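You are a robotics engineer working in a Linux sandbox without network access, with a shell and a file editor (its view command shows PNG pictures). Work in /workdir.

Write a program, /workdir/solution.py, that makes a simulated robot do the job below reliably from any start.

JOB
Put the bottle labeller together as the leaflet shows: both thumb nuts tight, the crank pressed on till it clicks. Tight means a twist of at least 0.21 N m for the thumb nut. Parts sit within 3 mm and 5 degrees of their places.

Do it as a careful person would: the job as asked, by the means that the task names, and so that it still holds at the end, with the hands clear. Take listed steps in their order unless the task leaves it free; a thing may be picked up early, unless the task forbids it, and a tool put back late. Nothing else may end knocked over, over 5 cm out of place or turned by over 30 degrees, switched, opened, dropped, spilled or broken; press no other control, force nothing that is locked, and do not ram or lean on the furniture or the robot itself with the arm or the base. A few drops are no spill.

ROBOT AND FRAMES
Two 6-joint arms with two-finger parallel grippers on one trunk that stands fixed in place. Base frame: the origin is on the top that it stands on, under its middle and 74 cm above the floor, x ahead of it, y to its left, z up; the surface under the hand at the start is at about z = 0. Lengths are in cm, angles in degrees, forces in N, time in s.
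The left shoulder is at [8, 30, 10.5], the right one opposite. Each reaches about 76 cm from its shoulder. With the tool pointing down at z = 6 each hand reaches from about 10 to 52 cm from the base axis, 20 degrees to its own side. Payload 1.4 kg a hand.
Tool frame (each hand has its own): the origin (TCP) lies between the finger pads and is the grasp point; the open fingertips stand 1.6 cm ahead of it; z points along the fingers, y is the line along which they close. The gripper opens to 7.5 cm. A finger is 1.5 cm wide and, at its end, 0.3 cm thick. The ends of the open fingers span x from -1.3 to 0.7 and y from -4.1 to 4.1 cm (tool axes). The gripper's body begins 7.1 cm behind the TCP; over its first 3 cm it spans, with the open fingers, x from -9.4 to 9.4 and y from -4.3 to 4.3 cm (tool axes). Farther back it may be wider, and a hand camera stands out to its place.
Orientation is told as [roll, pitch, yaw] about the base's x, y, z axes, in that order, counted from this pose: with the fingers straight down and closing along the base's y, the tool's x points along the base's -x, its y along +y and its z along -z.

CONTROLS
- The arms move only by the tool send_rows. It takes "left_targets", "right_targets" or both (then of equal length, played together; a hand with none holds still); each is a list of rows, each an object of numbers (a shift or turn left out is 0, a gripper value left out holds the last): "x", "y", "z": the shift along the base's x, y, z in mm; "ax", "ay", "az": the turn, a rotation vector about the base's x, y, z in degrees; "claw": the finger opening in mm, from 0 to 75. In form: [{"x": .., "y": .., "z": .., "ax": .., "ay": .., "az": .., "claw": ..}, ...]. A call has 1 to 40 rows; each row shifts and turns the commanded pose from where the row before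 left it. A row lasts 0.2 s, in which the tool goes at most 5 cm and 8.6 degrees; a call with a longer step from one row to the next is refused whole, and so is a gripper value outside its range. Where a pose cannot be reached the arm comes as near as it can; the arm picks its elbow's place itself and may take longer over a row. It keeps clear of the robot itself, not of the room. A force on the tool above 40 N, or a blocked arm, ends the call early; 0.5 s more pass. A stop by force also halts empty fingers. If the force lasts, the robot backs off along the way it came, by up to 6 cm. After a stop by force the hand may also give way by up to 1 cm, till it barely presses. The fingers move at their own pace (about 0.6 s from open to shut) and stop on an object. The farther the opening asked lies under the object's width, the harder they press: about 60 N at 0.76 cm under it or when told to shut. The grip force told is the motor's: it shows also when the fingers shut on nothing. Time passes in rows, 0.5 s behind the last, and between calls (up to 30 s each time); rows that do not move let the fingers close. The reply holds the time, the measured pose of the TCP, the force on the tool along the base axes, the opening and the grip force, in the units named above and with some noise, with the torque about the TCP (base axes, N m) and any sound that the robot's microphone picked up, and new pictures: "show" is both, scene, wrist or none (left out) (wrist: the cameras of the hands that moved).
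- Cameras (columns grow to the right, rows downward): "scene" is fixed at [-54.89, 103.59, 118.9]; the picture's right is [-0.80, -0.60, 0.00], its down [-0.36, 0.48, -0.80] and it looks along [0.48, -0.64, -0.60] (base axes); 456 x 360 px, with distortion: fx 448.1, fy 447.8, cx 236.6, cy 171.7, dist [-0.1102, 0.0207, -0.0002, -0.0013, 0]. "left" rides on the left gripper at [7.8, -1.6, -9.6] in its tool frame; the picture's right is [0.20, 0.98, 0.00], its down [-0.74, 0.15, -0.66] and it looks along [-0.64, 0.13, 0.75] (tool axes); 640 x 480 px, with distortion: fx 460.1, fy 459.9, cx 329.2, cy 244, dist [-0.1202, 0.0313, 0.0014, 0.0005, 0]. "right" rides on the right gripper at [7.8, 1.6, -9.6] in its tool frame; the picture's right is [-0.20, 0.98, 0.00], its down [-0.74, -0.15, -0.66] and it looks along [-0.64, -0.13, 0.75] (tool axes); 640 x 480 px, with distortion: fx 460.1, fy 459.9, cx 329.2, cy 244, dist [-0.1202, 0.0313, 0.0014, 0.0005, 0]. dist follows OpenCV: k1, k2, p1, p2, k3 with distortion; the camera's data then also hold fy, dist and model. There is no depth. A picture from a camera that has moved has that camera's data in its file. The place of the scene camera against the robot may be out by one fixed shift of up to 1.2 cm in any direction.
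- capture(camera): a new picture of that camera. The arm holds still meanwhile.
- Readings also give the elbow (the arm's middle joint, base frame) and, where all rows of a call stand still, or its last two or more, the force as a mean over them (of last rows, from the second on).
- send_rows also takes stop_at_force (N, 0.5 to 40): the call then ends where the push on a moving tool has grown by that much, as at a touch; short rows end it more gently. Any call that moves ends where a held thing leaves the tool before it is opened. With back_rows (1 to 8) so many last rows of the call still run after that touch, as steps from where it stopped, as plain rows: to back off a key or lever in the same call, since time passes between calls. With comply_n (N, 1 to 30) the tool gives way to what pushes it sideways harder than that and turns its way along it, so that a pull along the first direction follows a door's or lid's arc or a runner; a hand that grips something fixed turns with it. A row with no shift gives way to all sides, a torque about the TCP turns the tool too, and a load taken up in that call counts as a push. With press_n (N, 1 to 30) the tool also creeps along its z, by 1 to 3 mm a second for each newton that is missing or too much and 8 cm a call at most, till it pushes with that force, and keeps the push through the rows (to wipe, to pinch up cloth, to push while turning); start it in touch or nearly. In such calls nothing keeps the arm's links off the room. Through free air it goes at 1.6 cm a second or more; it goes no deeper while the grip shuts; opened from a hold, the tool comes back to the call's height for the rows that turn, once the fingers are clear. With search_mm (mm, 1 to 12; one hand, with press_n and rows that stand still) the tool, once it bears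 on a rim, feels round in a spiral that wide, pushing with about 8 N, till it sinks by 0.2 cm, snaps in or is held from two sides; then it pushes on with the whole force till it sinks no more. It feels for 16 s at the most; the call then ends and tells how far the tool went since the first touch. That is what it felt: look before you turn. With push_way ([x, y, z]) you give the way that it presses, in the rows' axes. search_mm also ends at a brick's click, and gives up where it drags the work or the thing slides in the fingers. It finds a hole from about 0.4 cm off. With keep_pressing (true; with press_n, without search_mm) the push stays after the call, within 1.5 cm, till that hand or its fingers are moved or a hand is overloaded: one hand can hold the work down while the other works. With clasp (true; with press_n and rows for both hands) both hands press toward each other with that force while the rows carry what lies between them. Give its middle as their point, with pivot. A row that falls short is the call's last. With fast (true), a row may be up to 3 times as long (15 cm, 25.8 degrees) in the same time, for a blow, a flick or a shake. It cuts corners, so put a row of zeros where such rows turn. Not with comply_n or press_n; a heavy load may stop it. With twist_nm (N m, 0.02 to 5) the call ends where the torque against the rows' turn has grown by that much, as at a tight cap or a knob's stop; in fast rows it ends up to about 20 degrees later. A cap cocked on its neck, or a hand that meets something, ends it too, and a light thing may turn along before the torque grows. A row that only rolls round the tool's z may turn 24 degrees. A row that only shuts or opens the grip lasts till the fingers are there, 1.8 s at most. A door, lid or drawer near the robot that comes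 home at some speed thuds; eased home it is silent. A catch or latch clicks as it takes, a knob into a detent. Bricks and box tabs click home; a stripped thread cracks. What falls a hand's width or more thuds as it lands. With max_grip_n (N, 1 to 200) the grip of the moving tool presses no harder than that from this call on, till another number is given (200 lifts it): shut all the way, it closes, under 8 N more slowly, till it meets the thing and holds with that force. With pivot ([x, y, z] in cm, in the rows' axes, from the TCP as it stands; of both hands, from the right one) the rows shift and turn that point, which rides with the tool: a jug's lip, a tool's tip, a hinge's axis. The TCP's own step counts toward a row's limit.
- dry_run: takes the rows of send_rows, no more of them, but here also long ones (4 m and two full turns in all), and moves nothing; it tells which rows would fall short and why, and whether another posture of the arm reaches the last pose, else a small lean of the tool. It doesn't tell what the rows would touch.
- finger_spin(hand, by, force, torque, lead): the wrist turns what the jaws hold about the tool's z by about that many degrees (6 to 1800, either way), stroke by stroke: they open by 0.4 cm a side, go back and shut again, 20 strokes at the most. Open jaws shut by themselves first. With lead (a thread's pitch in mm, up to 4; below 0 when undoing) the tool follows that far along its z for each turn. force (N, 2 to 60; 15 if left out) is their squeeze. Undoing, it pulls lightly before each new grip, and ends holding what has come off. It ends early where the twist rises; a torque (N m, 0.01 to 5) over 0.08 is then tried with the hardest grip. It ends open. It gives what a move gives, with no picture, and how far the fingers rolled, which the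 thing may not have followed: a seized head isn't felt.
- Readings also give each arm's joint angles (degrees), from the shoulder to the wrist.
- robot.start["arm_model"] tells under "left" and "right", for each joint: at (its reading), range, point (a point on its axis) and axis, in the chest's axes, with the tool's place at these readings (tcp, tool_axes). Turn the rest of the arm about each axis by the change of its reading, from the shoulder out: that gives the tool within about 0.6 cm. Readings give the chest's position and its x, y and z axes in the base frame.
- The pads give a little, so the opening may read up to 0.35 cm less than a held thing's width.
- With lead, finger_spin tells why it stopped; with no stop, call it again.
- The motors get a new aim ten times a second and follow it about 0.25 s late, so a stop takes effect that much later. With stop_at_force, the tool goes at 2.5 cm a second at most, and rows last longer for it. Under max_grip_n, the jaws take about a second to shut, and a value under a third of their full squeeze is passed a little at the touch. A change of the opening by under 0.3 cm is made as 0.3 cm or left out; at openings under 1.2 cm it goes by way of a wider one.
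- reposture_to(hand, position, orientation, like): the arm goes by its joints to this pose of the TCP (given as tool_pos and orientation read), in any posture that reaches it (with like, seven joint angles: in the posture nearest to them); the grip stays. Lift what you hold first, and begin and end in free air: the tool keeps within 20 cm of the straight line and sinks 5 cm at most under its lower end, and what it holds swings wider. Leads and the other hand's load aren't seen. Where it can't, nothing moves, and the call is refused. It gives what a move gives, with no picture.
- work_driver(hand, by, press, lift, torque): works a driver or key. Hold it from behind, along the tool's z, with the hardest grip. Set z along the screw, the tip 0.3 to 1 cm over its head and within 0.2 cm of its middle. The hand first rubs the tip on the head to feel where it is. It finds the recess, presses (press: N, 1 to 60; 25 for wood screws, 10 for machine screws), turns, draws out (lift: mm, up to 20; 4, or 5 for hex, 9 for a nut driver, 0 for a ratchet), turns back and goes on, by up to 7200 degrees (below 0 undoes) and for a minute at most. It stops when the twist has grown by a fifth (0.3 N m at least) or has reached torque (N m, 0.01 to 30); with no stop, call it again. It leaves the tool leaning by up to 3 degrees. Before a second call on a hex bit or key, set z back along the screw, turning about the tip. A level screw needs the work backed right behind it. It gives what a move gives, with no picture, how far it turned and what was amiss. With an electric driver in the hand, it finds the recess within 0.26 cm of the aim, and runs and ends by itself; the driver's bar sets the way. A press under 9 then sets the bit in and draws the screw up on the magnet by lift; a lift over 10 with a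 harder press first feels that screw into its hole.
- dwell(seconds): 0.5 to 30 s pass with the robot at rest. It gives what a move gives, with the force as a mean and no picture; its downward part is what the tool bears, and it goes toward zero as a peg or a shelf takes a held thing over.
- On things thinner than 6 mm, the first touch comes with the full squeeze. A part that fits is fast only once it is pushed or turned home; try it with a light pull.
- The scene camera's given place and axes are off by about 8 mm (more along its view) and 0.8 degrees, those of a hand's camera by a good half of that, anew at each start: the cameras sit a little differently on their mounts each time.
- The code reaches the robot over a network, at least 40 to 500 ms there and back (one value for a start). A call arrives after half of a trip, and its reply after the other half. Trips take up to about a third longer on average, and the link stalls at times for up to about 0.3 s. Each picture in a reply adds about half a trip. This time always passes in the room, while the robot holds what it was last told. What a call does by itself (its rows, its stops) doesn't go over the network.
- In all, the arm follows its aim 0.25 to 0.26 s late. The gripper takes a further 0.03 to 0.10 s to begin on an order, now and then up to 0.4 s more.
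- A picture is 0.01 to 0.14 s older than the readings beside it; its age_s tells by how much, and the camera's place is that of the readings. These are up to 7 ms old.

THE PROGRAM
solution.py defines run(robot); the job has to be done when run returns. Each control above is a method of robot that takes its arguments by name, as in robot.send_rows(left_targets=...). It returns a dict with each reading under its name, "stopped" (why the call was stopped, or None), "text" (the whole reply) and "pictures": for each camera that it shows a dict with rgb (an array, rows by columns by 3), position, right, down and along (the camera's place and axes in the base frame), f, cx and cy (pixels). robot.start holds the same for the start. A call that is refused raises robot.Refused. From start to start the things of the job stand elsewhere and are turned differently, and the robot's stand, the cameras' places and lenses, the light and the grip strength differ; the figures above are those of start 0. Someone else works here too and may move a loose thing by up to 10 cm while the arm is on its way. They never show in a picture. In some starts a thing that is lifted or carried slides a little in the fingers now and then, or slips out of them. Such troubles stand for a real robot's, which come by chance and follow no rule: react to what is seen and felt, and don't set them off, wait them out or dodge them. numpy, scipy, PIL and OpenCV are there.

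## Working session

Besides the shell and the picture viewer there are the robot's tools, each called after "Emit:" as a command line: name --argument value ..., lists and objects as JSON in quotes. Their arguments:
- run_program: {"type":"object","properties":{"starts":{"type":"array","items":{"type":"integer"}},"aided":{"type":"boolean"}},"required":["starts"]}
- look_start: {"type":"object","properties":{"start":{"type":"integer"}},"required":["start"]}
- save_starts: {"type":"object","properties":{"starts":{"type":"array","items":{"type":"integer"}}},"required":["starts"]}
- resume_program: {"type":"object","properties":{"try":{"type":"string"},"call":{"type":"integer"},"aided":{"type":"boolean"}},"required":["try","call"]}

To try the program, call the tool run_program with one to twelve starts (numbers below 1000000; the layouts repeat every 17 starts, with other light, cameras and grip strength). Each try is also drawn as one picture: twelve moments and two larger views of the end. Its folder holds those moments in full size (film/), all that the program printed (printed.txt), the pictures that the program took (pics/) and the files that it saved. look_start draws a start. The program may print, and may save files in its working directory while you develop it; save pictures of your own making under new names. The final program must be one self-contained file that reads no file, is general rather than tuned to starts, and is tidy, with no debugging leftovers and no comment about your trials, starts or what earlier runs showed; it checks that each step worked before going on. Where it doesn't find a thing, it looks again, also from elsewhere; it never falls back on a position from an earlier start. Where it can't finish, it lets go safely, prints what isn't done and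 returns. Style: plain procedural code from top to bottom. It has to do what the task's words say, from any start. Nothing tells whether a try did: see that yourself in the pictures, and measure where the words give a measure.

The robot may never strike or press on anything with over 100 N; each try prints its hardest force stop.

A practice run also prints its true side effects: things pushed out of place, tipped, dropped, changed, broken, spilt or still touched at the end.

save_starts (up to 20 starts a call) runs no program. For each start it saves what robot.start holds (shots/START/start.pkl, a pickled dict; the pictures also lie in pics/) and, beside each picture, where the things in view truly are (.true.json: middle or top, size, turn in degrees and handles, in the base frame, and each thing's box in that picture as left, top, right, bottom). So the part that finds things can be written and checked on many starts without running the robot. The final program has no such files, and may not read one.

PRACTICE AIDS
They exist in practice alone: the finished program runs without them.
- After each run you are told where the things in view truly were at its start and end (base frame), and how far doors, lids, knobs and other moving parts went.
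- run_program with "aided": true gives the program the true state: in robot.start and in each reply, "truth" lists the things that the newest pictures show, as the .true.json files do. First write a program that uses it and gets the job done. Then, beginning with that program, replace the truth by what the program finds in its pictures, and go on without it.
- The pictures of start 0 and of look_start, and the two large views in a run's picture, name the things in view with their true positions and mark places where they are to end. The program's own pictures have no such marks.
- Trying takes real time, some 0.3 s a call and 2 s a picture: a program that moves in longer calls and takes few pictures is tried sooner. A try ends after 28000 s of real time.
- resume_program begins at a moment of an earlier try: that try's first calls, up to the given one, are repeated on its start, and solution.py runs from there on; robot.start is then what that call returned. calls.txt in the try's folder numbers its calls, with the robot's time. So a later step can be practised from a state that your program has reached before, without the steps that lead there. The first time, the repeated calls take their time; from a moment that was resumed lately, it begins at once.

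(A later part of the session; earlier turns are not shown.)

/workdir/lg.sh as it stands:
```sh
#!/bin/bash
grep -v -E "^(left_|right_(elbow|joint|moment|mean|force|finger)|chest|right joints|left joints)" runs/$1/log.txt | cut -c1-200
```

Emit:
run_program --starts '[1101,1102,1103,1104,1105,1106,1107,1108,1109,1110]'

```text
start 1101: the program ran to its end; ended at 2006 s after 1029 calls; force stops 0; side effects: none; picture: runs/032_start1101/film.png
truly, at the start (base frame, cm): reel plate middle [46.2, 21.6, 1.8], turned 174.0 degrees; label reel middle [33.5, 22.3, 2.9], turned 8.0 degrees; reel cover middle [36.7, -1.1, 1.9], turned 7.0 degrees; guide roller middle [44.5, -54.9, 3.3], turned -143.0 degrees; guide roller middle [21.6, -34.0, 1.1], turned -177.0 degrees; press roller middle [22.7, -59.7, 3.3], turned -74.0 degrees; bridge bar middle [23.5, -48.7, 2.0], turned -86.0 degrees; peel plate middle [40.7, -58.6, 3.6], turned -86.0 degrees; winding spool middle [38.8, -38.4, 3.5], turned 102.0 degrees; thumb nut middle [23.9, 8.5, 1.5], turned 76.0 degrees; thumb nut middle [47.2, 9.3, 1.5], turned -177.0 degrees; crank middle [35.1, -54.8, 1.8], turned -49.0 degrees; parts board middle [32.6, -50.1, 1.1], turned -86.0 degrees; parts board middle [34.7, 8.4, 0.4], turned -91.0 degrees
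truly, at the end (base frame, cm): reel plate middle [36.3, -12.9, 2.7], turned -168.0 degrees; label reel middle [36.3, -12.9, 4.2], turned 39.0 degrees; reel cover middle [36.3, -12.8, 7.0], turned 7.0 degrees; guide roller middle [29.5, -23.2, 4.1], turned -38.0 degrees; guide roller middle [29.5, -19.6, 4.1], turned 45.0 degrees; press roller middle [29.5, -30.4, 4.1], turned 15.0 degrees; bridge bar middle [29.5, -24.9, 7.2], turned 90.0 degrees; peel plate middle [36.5, -31.0, 4.5], turned 0.0 degrees; winding spool middle [38.0, -24.5, 4.3], turned 88.0 degrees; thumb nut middle [36.3, -12.8, 8.8], turned 36.0 degrees; thumb nut middle [29.5, -26.8, 8.3], turned 116.0 degrees; crank middle [39.8, -24.5, 9.3], turned -89.0 degrees; parts board middle [32.5, -50.1, 1.1], turned -86.0 degrees; labeller deck middle [34.5, -20.0, 4.8], turned -90.0 degrees; parts board middle [34.7, 8.4, 0.4], turned -91.0 degrees
The thumb nut 1 is tight at 0.39 N m.
The thumb nut 2 is tight at 0.39 N m.
The labeller is put together.
real 1410 s, cpu 133 s, 281 MB, 1029 calls, 168 pics

start 1102: the program ran to its end; ended at 2004 s after 1023 calls; force stops 0; side effects: none; picture: runs/032_start1102/film.png
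truly, at the start (base frame, cm): reel plate middle [43.4, 20.3, 1.9], turned 79.0 degrees; label reel middle [24.7, 25.3, 3.1], turned 174.0 degrees; reel cover middle [36.5, 8.0, 1.9], turned -105.0 degrees; guide roller middle [26.9, -55.6, 3.3], turned -175.0 degrees; guide roller middle [33.8, -54.6, 3.3], turned 93.0 degrees; press roller middle [45.8, -49.6, 3.3], turned -24.0 degrees; bridge bar middle [25.6, -42.3, 2.0], turned -89.0 degrees; peel plate middle [42.3, -53.1, 3.6], turned -89.0 degrees; winding spool middle [44.4, -40.9, 3.5], turned -134.0 degrees; crank middle [34.0, -44.7, 1.8], turned 170.0 degrees; parts board middle [31.7, 16.5, 0.4], turned -105.0 degrees; parts board middle [34.7, -44.2, 1.1], turned -89.0 degrees; leaflet middle [61.3, -7.2, 13.3], turned -90.0 degrees
truly, at the end (base frame, cm): reel plate middle [36.4, -7.8, 2.7], turned 48.0 degrees; label reel middle [36.4, -7.9, 4.2], turned 83.0 degrees; reel cover middle [36.4, -7.8, 7.0], turned -121.0 degrees; press roller middle [29.6, -25.4, 4.1], turned 64.0 degrees; bridge bar middle [29.5, -20.0, 7.2], turned 90.0 degrees; peel plate middle [36.5, -26.0, 4.5], turned 1.0 degrees; winding spool middle [38.0, -19.5, 4.3], turned -90.0 degrees; thumb nut middle [29.5, -21.8, 8.3], turned 0.0 degrees; crank middle [39.8, -19.5, 9.3], turned -89.0 degrees; parts board middle [34.6, -44.2, 1.1], turned -89.0 degrees; labeller deck middle [34.5, -15.0, 4.8], turned -90.0 degrees; parts board middle [31.7, 16.5, 0.4], turned -105.0 degrees
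The thumb nut 1 is tight at 0.43 N m.
The thumb nut 2 is tight at 0.39 N m.
The labeller is put together.
real 1399 s, cpu 132 s, 285 MB, 1023 calls, 168 pics

start 1103: the program ran to its end; ended at 2281 s after 1005 calls; force stops 0; side effects: none; picture: runs/032_start1103/film.png
truly, at the start (base frame, cm): reel plate middle [40.2, 25.5, 1.8], turned 135.0 degrees; label reel middle [24.2, 3.1, 3.1], turned 173.0 degrees; reel cover middle [35.5, 5.1, 1.9], turned -90.0 degrees; guide roller middle [36.8, -33.5, 3.3], turned 115.0 degrees; guide roller middle [37.0, -43.8, 3.3], turned -68.0 degrees; press roller middle [42.9, -59.6, 1.5], turned -16.0 degrees; bridge bar middle [26.3, -40.8, 2.0], turned -94.0 degrees; peel plate middle [42.0, -52.9, 3.6], turned -94.0 degrees; winding spool middle [43.7, -35.5, 3.5], turned -94.0 degrees; thumb nut middle [20.5, 13.9, 1.5], turned 44.0 degrees; thumb nut middle [20.9, 25.7, 0.8], turned -119.0 degrees; crank middle [25.7, -54.7, 1.5], turned -94.0 degrees; parts board middle [35.1, -43.4, 1.1], turned -94.0 degrees; parts board middle [28.7, 12.0, 0.4], turned -90.0 degrees; labeller deck middle [34.5, -15.0, 4.8], turned -90.0 degrees; leaflet middle [60.4, -6.2, 13.3], turned -85.0 degrees
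truly, at the end (base frame, cm): reel plate middle [36.2, -7.8, 2.7], turned 163.0 degrees; label reel middle [36.2, -7.8, 4.2], turned 143.0 degrees; reel cover middle [36.3, -7.8, 7.0], turned -106.0 degrees; guide roller middle [29.5, -18.2, 4.1], turned -154.0 degrees; guide roller middle [29.5, -14.6, 4.1], turned 5.0 degrees; press roller middle [29.5, -25.5, 4.1], turned -29.0 degrees; bridge bar middle [29.5, -20.0, 7.2], turned 89.0 degrees; peel plate middle [36.4, -26.0, 4.5], turned 0.0 degrees; winding spool middle [38.0, -19.5, 4.3], turned -90.0 degrees; thumb nut middle [36.3, -7.8, 8.8], turned 1.0 degrees; thumb nut middle [29.5, -21.8, 8.3], turned -141.0 degrees; crank middle [39.8, -19.5, 9.3], turned -91.0 degrees; parts board middle [35.1, -43.4, 1.1], turned -94.0 degrees; labeller deck middle [34.5, -15.0, 4.8], turned -90.0 degrees; parts board middle [28.7, 12.0, 0.4], turned -90.0 degrees
The thumb nut 1 is tight at 0.46 N m.
The thumb nut 2 is tight at 0.39 N m.
The labeller is put together.
real 1469 s, cpu 103 s, 273 MB, 1005 calls, 163 pics

start 1104: the program ran to its end; ended at 2122 s after 1084 calls; force stops 0; side effects: none; picture: runs/032_start1104/film.png
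truly, at the start (base frame, cm): reel plate middle [41.5, 24.0, 1.9], turned -114.0 degrees; label reel middle [26.3, 27.4, 3.1], turned 63.0 degrees; reel cover middle [36.3, 10.2, 1.9], turned 67.0 degrees; guide roller middle [36.6, -36.3, 3.3], turned -115.0 degrees; guide roller middle [29.5, -44.2, 3.3], turned -59.0 degrees; press roller middle [36.2, -53.5, 3.3], turned 118.0 degrees; bridge bar middle [25.3, -43.1, 2.0], turned -90.0 degrees; peel plate middle [41.8, -54.1, 3.6], turned -90.0 degrees; winding spool middle [25.2, -56.1, 3.5], turned -131.0 degrees; thumb nut middle [27.0, 2.4, 1.2], turned 170.0 degrees; thumb nut middle [21.4, 3.6, 1.1], turned -159.0 degrees; crank middle [38.4, -41.7, 1.8], turned -171.0 degrees; parts board middle [35.5, 15.4, 0.4], turned -93.0 degrees; parts board middle [34.3, -45.1, 1.1], turned -90.0 degrees; labeller deck middle [34.5, -15.0, 4.8], turned -90.0 degrees; leaflet middle [60.7, -9.6, 13.3], turned -92.0 degrees
truly, at the end (base frame, cm): reel plate middle [36.3, -7.9, 2.7], turned -136.0 degrees; label reel middle [36.3, -7.8, 4.2], turned 74.0 degrees; reel cover middle [36.3, -7.8, 7.0], turned 66.0 degrees; guide roller middle [29.5, -14.6, 4.1], turned -64.0 degrees; guide roller middle [29.5, -18.2, 4.1], turned 57.0 degrees; press roller middle [29.6, -25.4, 4.1], turned -91.0 degrees; bridge bar middle [29.5, -19.9, 7.2], turned 90.0 degrees; peel plate middle [36.5, -26.0, 4.5], turned 0.0 degrees; winding spool middle [38.0, -19.5, 4.3], turned -5.0 degrees; thumb nut middle [29.5, -21.8, 8.3], turned -101.0 degrees; thumb nut middle [36.3, -7.8, 8.8], turned -71.0 degrees; crank middle [39.8, -19.5, 9.3], turned -90.0 degrees; parts board middle [34.3, -45.1, 1.1], turned -90.0 degrees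; labeller deck middle [34.5, -15.0, 4.8], turned -90.0 degrees; parts board middle [35.5, 15.4, 0.4], turned -93.0 degrees
The thumb nut 1 is tight at 0.39 N m.
the right hand was stopped on its way
The thumb nut 2 is tight at 0.45 N m.
The labeller is put together.
real 1476 s, cpu 150 s, 284 MB, 1084 calls, 179 pics

start 1105: the program ran to its end; ended at 2173 s after 1050 calls; force stops 0; side effects: none; picture: runs/032_start1105/film.png
truly, at the start (base frame, cm): reel plate middle [48.3, 25.6, 1.8], turned -165.0 degrees; label reel middle [24.9, 24.9, 3.1], turned -79.0 degrees; reel cover middle [45.1, 11.8, 1.9], turned -1.0 degrees; guide roller middle [33.8, -33.8, 3.3], turned -133.0 degrees; guide roller middle [48.4, -41.1, 2.5], turned -111.0 degrees; press roller middle [23.8, -55.2, 3.3], turned -72.0 degrees; bridge bar middle [23.6, -43.7, 2.0], turned -87.0 degrees; peel plate middle [40.6, -53.9, 3.6], turned -87.0 degrees; winding spool middle [35.4, -42.9, 3.5], turned -169.0 degrees; thumb nut middle [20.8, 17.4, 0.8], turned 156.0 degrees; thumb nut middle [38.7, 28.3, 1.2], turned 111.0 degrees; crank middle [45.9, -57.9, 1.5], turned -98.0 degrees; parts board middle [32.7, -45.3, 1.1], turned -87.0 degrees; parts board middle [34.5, 14.9, 0.4], turned -92.0 degrees; labeller deck middle [34.5, -15.0, 4.8], turned -90.0 degrees; leaflet middle [60.9, -6.9, 13.3], turned -89.0 degrees
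truly, at the end (base frame, cm): reel plate middle [36.3, -7.9, 2.7], turned 153.0 degrees; label reel middle [36.3, -7.9, 4.2], turned -49.0 degrees; reel cover middle [36.3, -7.9, 7.0], turned -30.0 degrees; guide roller middle [29.5, -14.6, 4.1], turned -73.0 degrees; guide roller middle [29.5, -18.2, 4.1], turned -20.0 degrees; press roller middle [29.5, -25.4, 4.1], turned 77.0 degrees; bridge bar middle [29.5, -20.0, 7.2], turned 91.0 degrees; peel plate middle [36.5, -26.0, 4.5], turned 0.0 degrees; winding spool middle [38.0, -19.5, 4.3], turned -90.0 degrees; thumb nut middle [36.3, -7.8, 8.8], turned -54.0 degrees; thumb nut middle [29.5, -21.8, 8.3], turned 53.0 degrees; crank middle [39.8, -19.5, 9.3], turned -90.0 degrees; parts board middle [32.7, -45.3, 1.1], turned -87.0 degrees; labeller deck middle [34.5, -15.0, 4.8], turned -90.0 degrees; parts board middle [34.6, 14.7, 0.4], turned -91.0 degrees
The thumb nut 1 is tight at 0.39 N m.
The thumb nut 2 is tight at 0.38 N m.
The labeller is put together.
real 1496 s, cpu 168 s, 287 MB, 1050 calls, 173 pics

start 1106: the program ran to its end; ended at 2218 s after 1098 calls; force stops 0; side effects: none; picture: runs/032_start1106/film.png
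truly, at the start (base frame, cm): reel plate middle [39.8, 24.0, 1.9], turned -81.0 degrees; reel cover middle [42.5, 11.1, 1.9], turned -81.0 degrees; guide roller middle [18.3, -53.5, 1.1], turned -80.0 degrees; guide roller middle [36.4, -32.2, 3.3], turned 90.0 degrees; press roller middle [27.1, -54.3, 3.3], turned -102.0 degrees; bridge bar middle [24.8, -44.0, 2.0], turned -84.0 degrees; peel plate middle [42.3, -53.4, 3.6], turned -84.0 degrees; winding spool middle [47.6, -54.2, 3.5], turned -34.0 degrees; thumb nut middle [28.5, 7.6, 1.5], turned -121.0 degrees; thumb nut middle [26.4, 16.1, 1.5], turned 165.0 degrees; crank middle [38.6, -43.6, 1.8], turned -130.0 degrees; parts board middle [34.7, 16.9, 0.4], turned -81.0 degrees; parts board middle [33.9, -45.1, 1.1], turned -84.0 degrees
truly, at the end (base frame, cm): reel plate middle [36.3, -7.9, 2.7], turned -97.0 degrees; label reel middle [36.3, -7.9, 4.2], turned 147.0 degrees; reel cover middle [36.3, -7.9, 7.0], turned -97.0 degrees; guide roller middle [29.5, -18.3, 4.1], turned -149.0 degrees; guide roller middle [29.5, -14.6, 4.1], turned 119.0 degrees; press roller middle [29.5, -25.4, 4.1], turned 70.0 degrees; bridge bar middle [29.4, -20.0, 7.2], turned 90.0 degrees; peel plate middle [36.5, -26.0, 4.5], turned 0.0 degrees; winding spool middle [38.0, -19.5, 4.3], turned 90.0 degrees; thumb nut middle [36.3, -7.8, 8.8], turned -124.0 degrees; thumb nut middle [29.5, -21.8, 8.3], turned -165.0 degrees; crank middle [39.8, -19.5, 9.3], turned -90.0 degrees; parts board middle [33.9, -45.1, 1.1], turned -84.0 degrees; labeller deck middle [34.5, -15.0, 4.8], turned -90.0 degrees; parts board middle [34.7, 16.9, 0.4], turned -81.0 degrees; leaflet middle [61.9, -15.6, 13.3], turned -89.0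 degrees
The thumb nut 1 is tight at 0.38 N m.
the right hand was stopped
The thumb nut 2 is tight at 0.43 N m.
the winding spool slides down beside its place
The labeller is put together.
real 1489 s, cpu 132 s, 284 MB, 1098 calls, 181 pics

start 1107: the program ran to its end; ended at 2483 s after 1064 calls; force stops 0; side effects: none; picture: runs/032_start1107/film.png
truly, at the start (base frame, cm): reel plate middle [46.9, 25.5, 1.9], turned -145.0 degrees; label reel middle [22.6, 19.2, 3.1], turned -15.0 degrees; reel cover middle [34.9, 9.1, 1.9], turned -19.0 degrees; guide roller middle [31.9, -34.1, 3.3], turned -47.0 degrees; guide roller middle [25.8, -55.4, 3.3], turned 174.0 degrees; press roller middle [49.8, -45.3, 1.5], turned 88.0 degrees; bridge bar middle [23.1, -42.5, 2.0], turned -91.0 degrees; peel plate middle [39.4, -53.9, 3.6], turned -91.0 degrees; winding spool middle [33.0, -44.7, 3.5], turned 161.0 degrees; thumb nut middle [36.4, 24.9, 1.5], turned 97.0 degrees; thumb nut middle [26.1, 9.6, 1.5], turned -97.0 degrees; crank middle [33.1, -52.6, 1.8], turned -145.0 degrees; parts board middle [32.1, -44.7, 1.1], turned -91.0 degrees; parts board middle [32.9, 16.7, 0.4], turned -97.0 degrees; labeller deck middle [34.5, -15.0, 4.8], turned -90.0 degrees; leaflet middle [60.8, -10.1, 13.3], turned -90.0 degrees
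truly, at the end (base frame, cm): reel plate middle [36.3, -7.8, 2.7], turned -177.0 degrees; label reel middle [36.3, -7.9, 4.2], turned 35.0 degrees; reel cover middle [36.3, -7.9, 7.0], turned -34.0 degrees; guide roller middle [29.5, -18.2, 4.1], turned 44.0 degrees; guide roller middle [29.5, -14.6, 4.1], turned -118.0 degrees; press roller middle [29.5, -25.4, 4.1], turned -106.0 degrees; bridge bar middle [29.5, -19.9, 7.2], turned 89.0 degrees; peel plate middle [36.4, -26.0, 4.5], turned 0.0 degrees; winding spool middle [38.0, -19.5, 4.3], turned 180.0 degrees; thumb nut middle [29.5, -21.8, 8.3], turned -100.0 degrees; thumb nut middle [36.3, -7.8, 8.8], turned 14.0 degrees; crank middle [39.8, -19.5, 9.3], turned -91.0 degrees; parts board middle [32.0, -44.7, 1.1], turned -91.0 degrees; labeller deck middle [34.5, -15.0, 4.8], turned -90.0 degrees; parts board middle [32.9, 16.7, 0.4], turned -97.0 degrees
The thumb nut 1 is tight at 0.40 N m.
The thumb nut 2 is tight at 0.40 N m.
The labeller is put together.
real 1559 s, cpu 138 s, 273 MB, 1064 calls, 173 pics

start 1108: the program ran to its end; ended at 1864 s after 962 calls; force stops 0; side effects: none; picture: runs/032_start1108/film.png
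truly, at the start (base frame, cm): reel plate middle [41.7, 27.8, 1.9], turned -16.0 degrees; label reel middle [24.7, 18.4, 3.1], turned -169.0 degrees; reel cover middle [43.3, 6.1, 1.9], turned 90.0 degrees; guide roller middle [34.1, -28.9, 2.5], turned 111.0 degrees; guide roller middle [46.2, -54.9, 3.3], turned 179.0 degrees; press roller middle [37.9, -54.8, 3.3], turned -126.0 degrees; bridge bar middle [25.5, -42.0, 2.0], turned -90.0 degrees; peel plate middle [42.0, -53.0, 3.6], turned -90.0 degrees; winding spool middle [49.0, -38.2, 3.2], turned 39.0 degrees; thumb nut middle [27.8, 3.0, 1.5], turned -72.0 degrees; thumb nut middle [22.7, 4.4, 1.5], turned 86.0 degrees; crank middle [32.3, -40.1, 1.8], turned -179.0 degrees; parts board middle [34.5, -44.0, 1.1], turned -90.0 degrees; parts board middle [34.0, 14.2, 0.4], turned -87.0 degrees; leaflet middle [59.6, -4.7, 13.3], turned -91.0 degrees; labeller deck middle [34.5, -15.0, 4.8], turned -90.0 degrees
truly, at the end (base frame, cm): reel plate middle [36.3, -7.8, 2.7], turned 21.0 degrees; label reel middle [36.4, -7.9, 4.2], turned 116.0 degrees; reel cover middle [36.3, -7.8, 7.0], turned 78.0 degrees; guide roller middle [29.5, -18.1, 4.1], turned 106.0 degrees; guide roller middle [29.5, -14.6, 4.1], turned -136.0 degrees; press roller middle [29.5, -25.4, 4.1], turned 8.0 degrees; bridge bar middle [29.4, -19.9, 7.2], turned 90.0 degrees; peel plate middle [36.5, -25.9, 4.5], turned 0.0 degrees; winding spool middle [38.0, -19.5, 4.3], turned 90.0 degrees; thumb nut middle [36.3, -7.8, 8.8], turned -125.0 degrees; thumb nut middle [29.5, -21.8, 8.3], turned 91.0 degrees; crank middle [39.8, -19.5, 9.3], turned -90.0 degrees; parts board middle [34.5, -44.0, 1.1], turned -90.0 degrees; labeller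 deck middle [34.5, -15.0, 4.8], turned -90.0 degrees; parts board middle [34.0, 14.2, 0.4], turned -87.0 degrees
The thumb nut 1 is tight at 0.39 N m.
The thumb nut 2 is tight at 0.38 N m.
The labeller is put together.
real 1352 s, cpu 118 s, 283 MB, 962 calls, 158 pics

start 1109: the program ran to its end; ended at 2249 s after 1005 calls; force stops 0; side effects: none; picture: runs/032_start1109/film.png
truly, at the start (base frame, cm): reel plate middle [47.1, 26.7, 1.8], turned 167.0 degrees; label reel middle [27.9, 25.6, 3.1], turned 147.0 degrees; reel cover middle [34.2, 7.4, 1.9], turned 88.0 degrees; guide roller middle [34.9, -59.5, 1.1], turned 179.0 degrees; guide roller middle [40.9, -29.2, 2.0], turned -123.0 degrees; press roller middle [42.1, -41.4, 3.3], turned -39.0 degrees; bridge bar middle [25.2, -42.0, 2.0], turned -91.0 degrees; peel plate middle [41.6, -53.3, 3.6], turned -91.0 degrees; winding spool middle [26.2, -55.9, 3.5], turned -159.0 degrees; thumb nut middle [28.2, 15.5, 1.5], turned 179.0 degrees; thumb nut middle [21.1, 7.6, 1.5], turned -134.0 degrees; crank middle [45.0, -34.3, 1.8], turned 59.0 degrees; labeller deck middle [34.5, -15.0, 4.8], turned -90.0 degrees; parts board middle [34.2, -44.2, 1.1], turned -91.0 degrees; parts board middle [33.7, 13.5, 0.4], turned -93.0 degrees; leaflet middle [61.0, -7.5, 13.3], turned -90.0 degrees
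truly, at the end (base frame, cm): reel plate middle [36.3, -7.8, 2.7], turned 38.0 degrees; label reel middle [36.4, -7.9, 4.2], turned 163.0 degrees; reel cover middle [36.3, -7.8, 7.0], turned 60.0 degrees; press roller middle [29.5, -25.4, 4.1], turned 50.0 degrees; bridge bar middle [29.5, -20.0, 7.2], turned 89.0 degrees; peel plate middle [36.4, -26.0, 4.5], turned 0.0 degrees; winding spool middle [38.0, -19.5, 4.3], turned -87.0 degrees; thumb nut middle [36.3, -7.8, 8.8], turned -82.0 degrees; thumb nut middle [29.5, -21.8, 8.3], turned -20.0 degrees; crank middle [39.8, -19.5, 9.3], turned -89.0 degrees; parts board middle [34.2, -44.2, 1.1], turned -91.0 degrees; labeller deck middle [34.5, -15.0, 4.8], turned -90.0 degrees; parts board middle [33.8, 13.5, 0.4], turned -93.0 degrees
The thumb nut 1 is tight at 0.44 N m.
The thumb nut 2 is tight at 0.43 N m.
The labeller is put together.
real 1583 s, cpu 138 s, 284 MB, 1005 calls, 163 pics

start 1110: the program ran to its end; ended at 1927 s after 1020 calls; force stops 0; side effects: none; picture: runs/032_start1110/film.png
truly, at the start (base frame, cm): reel plate middle [42.3, 22.9, 1.8], turned -45.0 degrees; label reel middle [32.3, 0.1, 3.1], turned -177.0 degrees; reel cover middle [20.3, 5.4, 1.5], turned -10.0 degrees; guide roller middle [28.3, -57.4, 3.3], turned -17.0 degrees; guide roller middle [28.1, -62.4, 3.3], turned 47.0 degrees; press roller middle [30.6, -52.5, 3.3], turned 171.0 degrees; bridge bar middle [22.8, -48.9, 2.0], turned -86.0 degrees; peel plate middle [40.0, -58.8, 3.6], turned -86.0 degrees; winding spool middle [37.4, -41.1, 3.5], turned 86.0 degrees; thumb nut middle [40.0, 1.6, 1.5], turned 119.0 degrees; thumb nut middle [25.5, 22.7, 0.8], turned 0.0 degrees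; crank middle [43.1, -51.5, 1.8], turned -9.0 degrees; labeller deck middle [34.5, -20.0, 4.8], turned -90.0 degrees; parts board middle [34.5, 9.0, 0.4], turned -90.0 degrees; parts board middle [31.9, -50.3, 1.1], turned -86.0 degrees; leaflet middle [60.8, -12.5, 13.3], turned -87.0 degrees
truly, at the end (base frame, cm): reel plate middle [36.3, -12.8, 2.7], turned -31.0 degrees; label reel middle [36.3, -12.8, 4.2], turned 167.0 degrees; reel cover middle [36.2, -12.8, 7.0], turned -85.0 degrees; guide roller middle [29.6, -19.6, 4.1], turned 27.0 degrees; guide roller middle [29.5, -23.1, 4.1], turned -103.0 degrees; press roller middle [29.5, -30.4, 4.1], turned 157.0 degrees; bridge bar middle [29.5, -25.0, 7.2], turned 90.0 degrees; peel plate middle [36.5, -31.0, 4.5], turned 0.0 degrees; winding spool middle [38.0, -24.5, 4.3], turned 89.0 degrees; thumb nut middle [36.3, -12.8, 8.8], turned -126.0 degrees; thumb nut middle [29.5, -26.8, 8.3], turned -42.0 degrees; crank middle [39.8, -24.5, 9.3], turned -89.0 degrees; parts board middle [32.2, -50.3, 1.1], turned -86.0 degrees; labeller deck middle [34.5, -20.0, 4.8], turned -90.0 degrees; parts board middle [34.5, 9.0, 0.4], turned -90.0 degrees; leaflet middle [60.8, -12.5, 13.3], turned -87.0 degrees
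The thumb nut 1 is tight at 0.38 N m.
the right hand was stopped on its way
The thumb nut 2 is tight at 0.39 N m.
The labeller is put together.
real 1349 s, cpu 115 s, 271 MB, 1020 calls, 169 pics
```

```bash
cd /workdir; for r in 1101 1102 1103 1104 1105 1106 1107 1108 1109 1110; do echo == $r; ./lg.sh 032_start$r | grep -E " (trouble|search|again|hop|nearby|update) |heard|leant|stopped" | grep -v "torque" | cut -c1-190 | head -14; done
```

```text
== 1101
1010 ! {'heard': 'snap'}
== 1102
1004 ! {'heard': 'snap'}
== 1103
 987 ! {'heard': 'snap'}
== 1104
 422 ! {'stopped': 'stopped in row 7 (right hand): the held thing left the tool; the commanded pose is now the measured one', 'stopped in row 7 (right hand)': 'the held thing left the tool; 
 422    880 trouble  text=the right hand was stopped on its way | stopped in row 7 (right hand): the held thing left the tool; the commanded pose is now the measured one
 443    924 search guide roller 1 score=0.65 at=[36.09 -33.20 1.04]
1065 ! {'heard': 'snap'}
== 1105
1031 ! {'heard': 'snap'}
== 1106
 509 ! {'stopped': 'stopped in row 8 (right hand): the held thing left the tool; the commanded pose is now the measured one', 'stopped in row 8 (right hand)': 'the held thing left the tool; 
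 509   1030 trouble  text=the right hand was stopped | stopped in row 8 (right hand): the held thing left the tool; the commanded pose is now the measured one
 530   1075 search press roller score=0.75 at=[25.95 -54.09 0.73]
 900   1842 trouble  text=the winding spool slides down beside its place | None
1080 ! {'heard': 'snap'}
== 1107
1045 ! {'heard': 'snap'}
== 1108
 943 ! {'heard': 'snap'}
== 1109
 986 ! {'heard': 'snap'}
== 1110
 575 ! {'stopped': 'stopped in row 7 (right hand): the held thing left the tool; the commanded pose is now the measured one', 'stopped in row 7 (right hand)': 'the held thing left the tool; 
 575   1102 trouble  text=the right hand was stopped on its way | stopped in row 7 (right hand): the held thing left the tool; the commanded pose is now the measured one
 595   1142 search bridge bar score=0.72 at=[22.78 -47.46 1.62]
1000 ! {'heard': 'snap'}
```

```bash
cd /workdir; ./lg.sh 032_start1106 | awk '$1>=868 && $1<=965' | grep -v " bore " | cut -c1-170 | head -70
```

```text
 869   1787 approach winding spool score=0.80 moved=[-0.2 -0.5 1.4 -0.1 0.1 0.0] pic144
 876   1795 closed winding spool width=4.97 off=[-0.01 -0.00 -0.11] force=52.50
 881   1807 load winding spool share=0.77 moved=[0.0 -0.3 0.8 0.2 0.1 -0.2] pic145
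 881   1807 room winding spool margin=40.74 gap=1.41
 881   1807 deck deck share=0.00 count=0 moved=[0.0 0.0 0.0 0.0 -0.0 0.0] pic145
 884   1810 load winding spool share=0.76 moved=[-0.0 -0.0 0.0 -0.0 0.0 0.0] pic146
 884   1810 room winding spool margin=40.72 gap=1.42
 884   1810 deck deck share=0.58 count=15 moved=[-0.9 -0.8 -0.9 0.0 0.0 -0.0] pic146
 884   1810 over  miss=[-1.1 -0.9 -9.0 -0.1 0.4 -3.8]
 885   1812 over  miss=[-0.4 -1.2 -6.9 -0.1 0.1 -1.9]
 886   1812 over  miss=[0.8 0.1 -4.2 -0.0 -0.3 -1.2]
 887   1813 over  miss=[-0.5 0.8 -4.1 0.3 -0.1 -0.4]
 888   1814 over  miss=[-0.5 0.1 -3.9 0.1 0.1 -0.1]
 889   1815 lower  height=6.93 sag=0.29 miss=[-1.9 -0.6 -69.3 -0.1 0.3 -0.2] force=[0.00 -0.30 -0.20]
 890   1816 lower  height=6.58 sag=0.24 miss=[-0.6 -0.4 -65.8 0.0 0.1 -0.1] force=[-0.40 -1.20 0.50]
 891   1817 lower  height=6.35 sag=0.31 miss=[-1.4 -0.9 -63.5 -0.1 0.4 -0.1] force=[0.00 -0.50 -0.10]
 892   1818 lower  height=6.12 sag=0.38 miss=[-1.3 -0.8 -61.2 -0.1 0.4 -0.1] force=[0.70 1.10 -0.30]
 893   1819 lower  height=5.53 sag=0.39 miss=[-1.5 -1.0 -55.3 -0.1 0.4 -0.1] force=[-0.10 0.50 -0.30]
 894   1820 lower  height=5.18 sag=0.63 miss=[-2.3 -0.7 -51.8 -0.0 0.7 -0.0] force=[-0.20 1.60 3.50]
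 895   1821 lower  height=5.17 sag=0.92 miss=[-2.4 -0.3 -51.7 0.0 0.6 0.0] force=[-0.70 0.60 5.90]
 896   1826 wiggle  radius=0.25 went=[2.3 -3.2 0.3 -1.3 -0.8 -0.1] force=[0.00 1.00 4.90]
 897   1833 wiggle  radius=0.30 went=[0.5 -0.4 0.1 -0.1 -0.1 -0.1] force=[0.30 1.20 5.00]
 898   1840 wiggle  radius=0.45 went=[-10.9 8.4 -13.7 1.7 3.3 0.7] force=[0.60 1.80 -0.50]
 900   1842 trouble  text=the winding spool slides down beside its place | None
 904   1857 load winding spool share=0.68 moved=[-7.7 0.3 8.3 -0.3 -0.6 0.3] pic147
 904   1857 room winding spool margin=35.47 gap=2.83
 908   1862 lower  height=0.25 sag=0.00 miss=[-0.6 0.8 -2.5 0.1 -0.1 -0.1] force=[-0.10 -0.20 -0.80]
 909   1863 lower  height=0.16 sag=0.20 miss=[-1.0 -0.9 -1.6 -0.4 -0.0 -0.2] force=[-0.20 -0.20 1.40]
 910   1863 lower  height=0.14 sag=0.47 miss=[-1.0 -2.8 -1.4 -0.9 -0.0 -0.3] force=[-0.90 0.00 3.40]
 911   1864 lower  height=0.14 sag=0.76 miss=[0.3 -4.7 -1.4 -1.3 -0.3 -0.4] force=[0.80 -0.80 4.40]
 916   1871 mount winding spool real=1305.21
 925   1903 follow deck share=0.65 count=617 moved=[1.2 0.8 -1.0 0.0 -0.0 0.0]
 925   1903 follow left board share=0.65 count=189 moved=[-0.8 -0.8 -0.0 0.0 -0.0 0.1]
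 925   1903 locate winding spool score=0.73 moved=[-3.1 -2.4 -1.4 -1.4 -0.2 0.8] pic148
 925   1903 check winding spool beside=28.10 over=-1.59 lean=0.00
 925   1903 plan winding spool hand=right final=True pinch=False costs=[0.18 0.30 0.31] tilts=[15.00 15.00] at=[16.72 -0.85 2.72]
 931   1923 approach winding spool score=0.78 moved=[-0.2 1.5 1.2 0.1 0.3 0.0] pic151
 938   1930 closed winding spool width=4.95 off=[0.02 0.00 -0.08] force=52.80
 943   1940 load winding spool share=0.77 moved=[-0.3 0.2 0.6 -0.2 -0.4 0.1] pic152
 943   1940 room winding spool margin=34.72 gap=1.88
 943   1940 deck deck share=0.56 count=73 moved=[0.2 -1.4 -0.0 -0.0 0.0 0.1] pic152
 946   1942 load winding spool share=0.76 moved=[-0.0 0.0 -0.0 -0.0 -0.0 0.0] pic153
 946   1942 room winding spool margin=34.70 gap=1.74
 946   1942 deck deck share=0.53 count=75 moved=[0.0 -1.9 -0.3 0.0 0.0 0.1] pic153
 946   1942 over  miss=[-0.7 -1.5 -8.3 -0.2 0.0 -0.2]
 947   1943 over  miss=[0.7 -0.9 -4.7 -0.1 -0.2 -0.1]
 948   1944 over  miss=[-0.3 0.2 -4.4 0.1 -0.1 0.0]
 949   1945 over  miss=[-0.9 0.2 -3.9 0.1 0.0 0.0]
 950   1946 over  miss=[0.0 0.7 -1.8 0.1 -0.2 0.1]
 951   1946 over  miss=[-0.5 0.4 -1.3 0.1 -0.1 0.1]
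 953   1948 lower  height=6.23 sag=-0.03 miss=[0.9 0.6 -62.3 0.1 -0.5 0.2] force=[0.30 0.00 0.10]
 954   1949 lower  height=5.48 sag=-0.18 miss=[0.4 0.7 -54.8 0.1 -0.5 0.2] force=[1.80 -0.20 0.10]
 955   1950 lower  height=4.97 sag=-0.09 miss=[0.4 0.1 -49.7 0.1 -0.4 0.2] force=[1.00 -0.10 -0.10]
 956   1952 lower  height=4.30 sag=-0.16 miss=[0.3 -0.2 -43.0 0.1 -0.4 0.2] force=[1.30 -0.20 0.10]
 957   1953 lower  height=3.78 sag=-0.08 miss=[0.6 -0.8 -37.8 0.1 -0.4 0.1] force=[0.90 -0.60 0.70]
 958   1954 lower  height=3.25 sag=-0.01 miss=[0.2 -0.2 -32.5 0.1 -0.3 0.2] force=[0.70 0.10 0.10]
 959   1955 lower  height=2.68 sag=0.02 miss=[0.3 -0.1 -26.8 0.1 -0.3 0.2] force=[0.50 0.10 0.10]
 960   1956 lower  height=2.10 sag=0.05 miss=[0.1 -0.2 -21.0 0.1 -0.2 0.2] force=[0.20 0.10 0.00]
 961   1958 lower  height=1.56 sag=0.11 miss=[0.1 -0.4 -15.6 0.0 -0.1 0.2] force=[0.60 -0.50 -0.30]
 962   1959 lower  height=1.09 sag=0.23 miss=[-0.4 0.3 -10.9 -0.0 0.1 0.3] force=[0.20 -0.10 0.40]
 963   1960 lower  height=0.52 sag=0.26 miss=[-0.4 0.1 -5.2 -0.1 0.2 0.3] force=[0.70 0.10 0.40]
 964   1961 lower  height=0.22 sag=0.26 miss=[-0.3 -0.1 -2.2 -0.1 0.2 0.3] force=[0.00 0.30 0.70]
 965   1962 lower  height=-0.00 sag=0.34 miss=[-0.4 0.3 0.0 -0.1 0.2 0.4] force=[-0.30 -0.10 2.80]
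```

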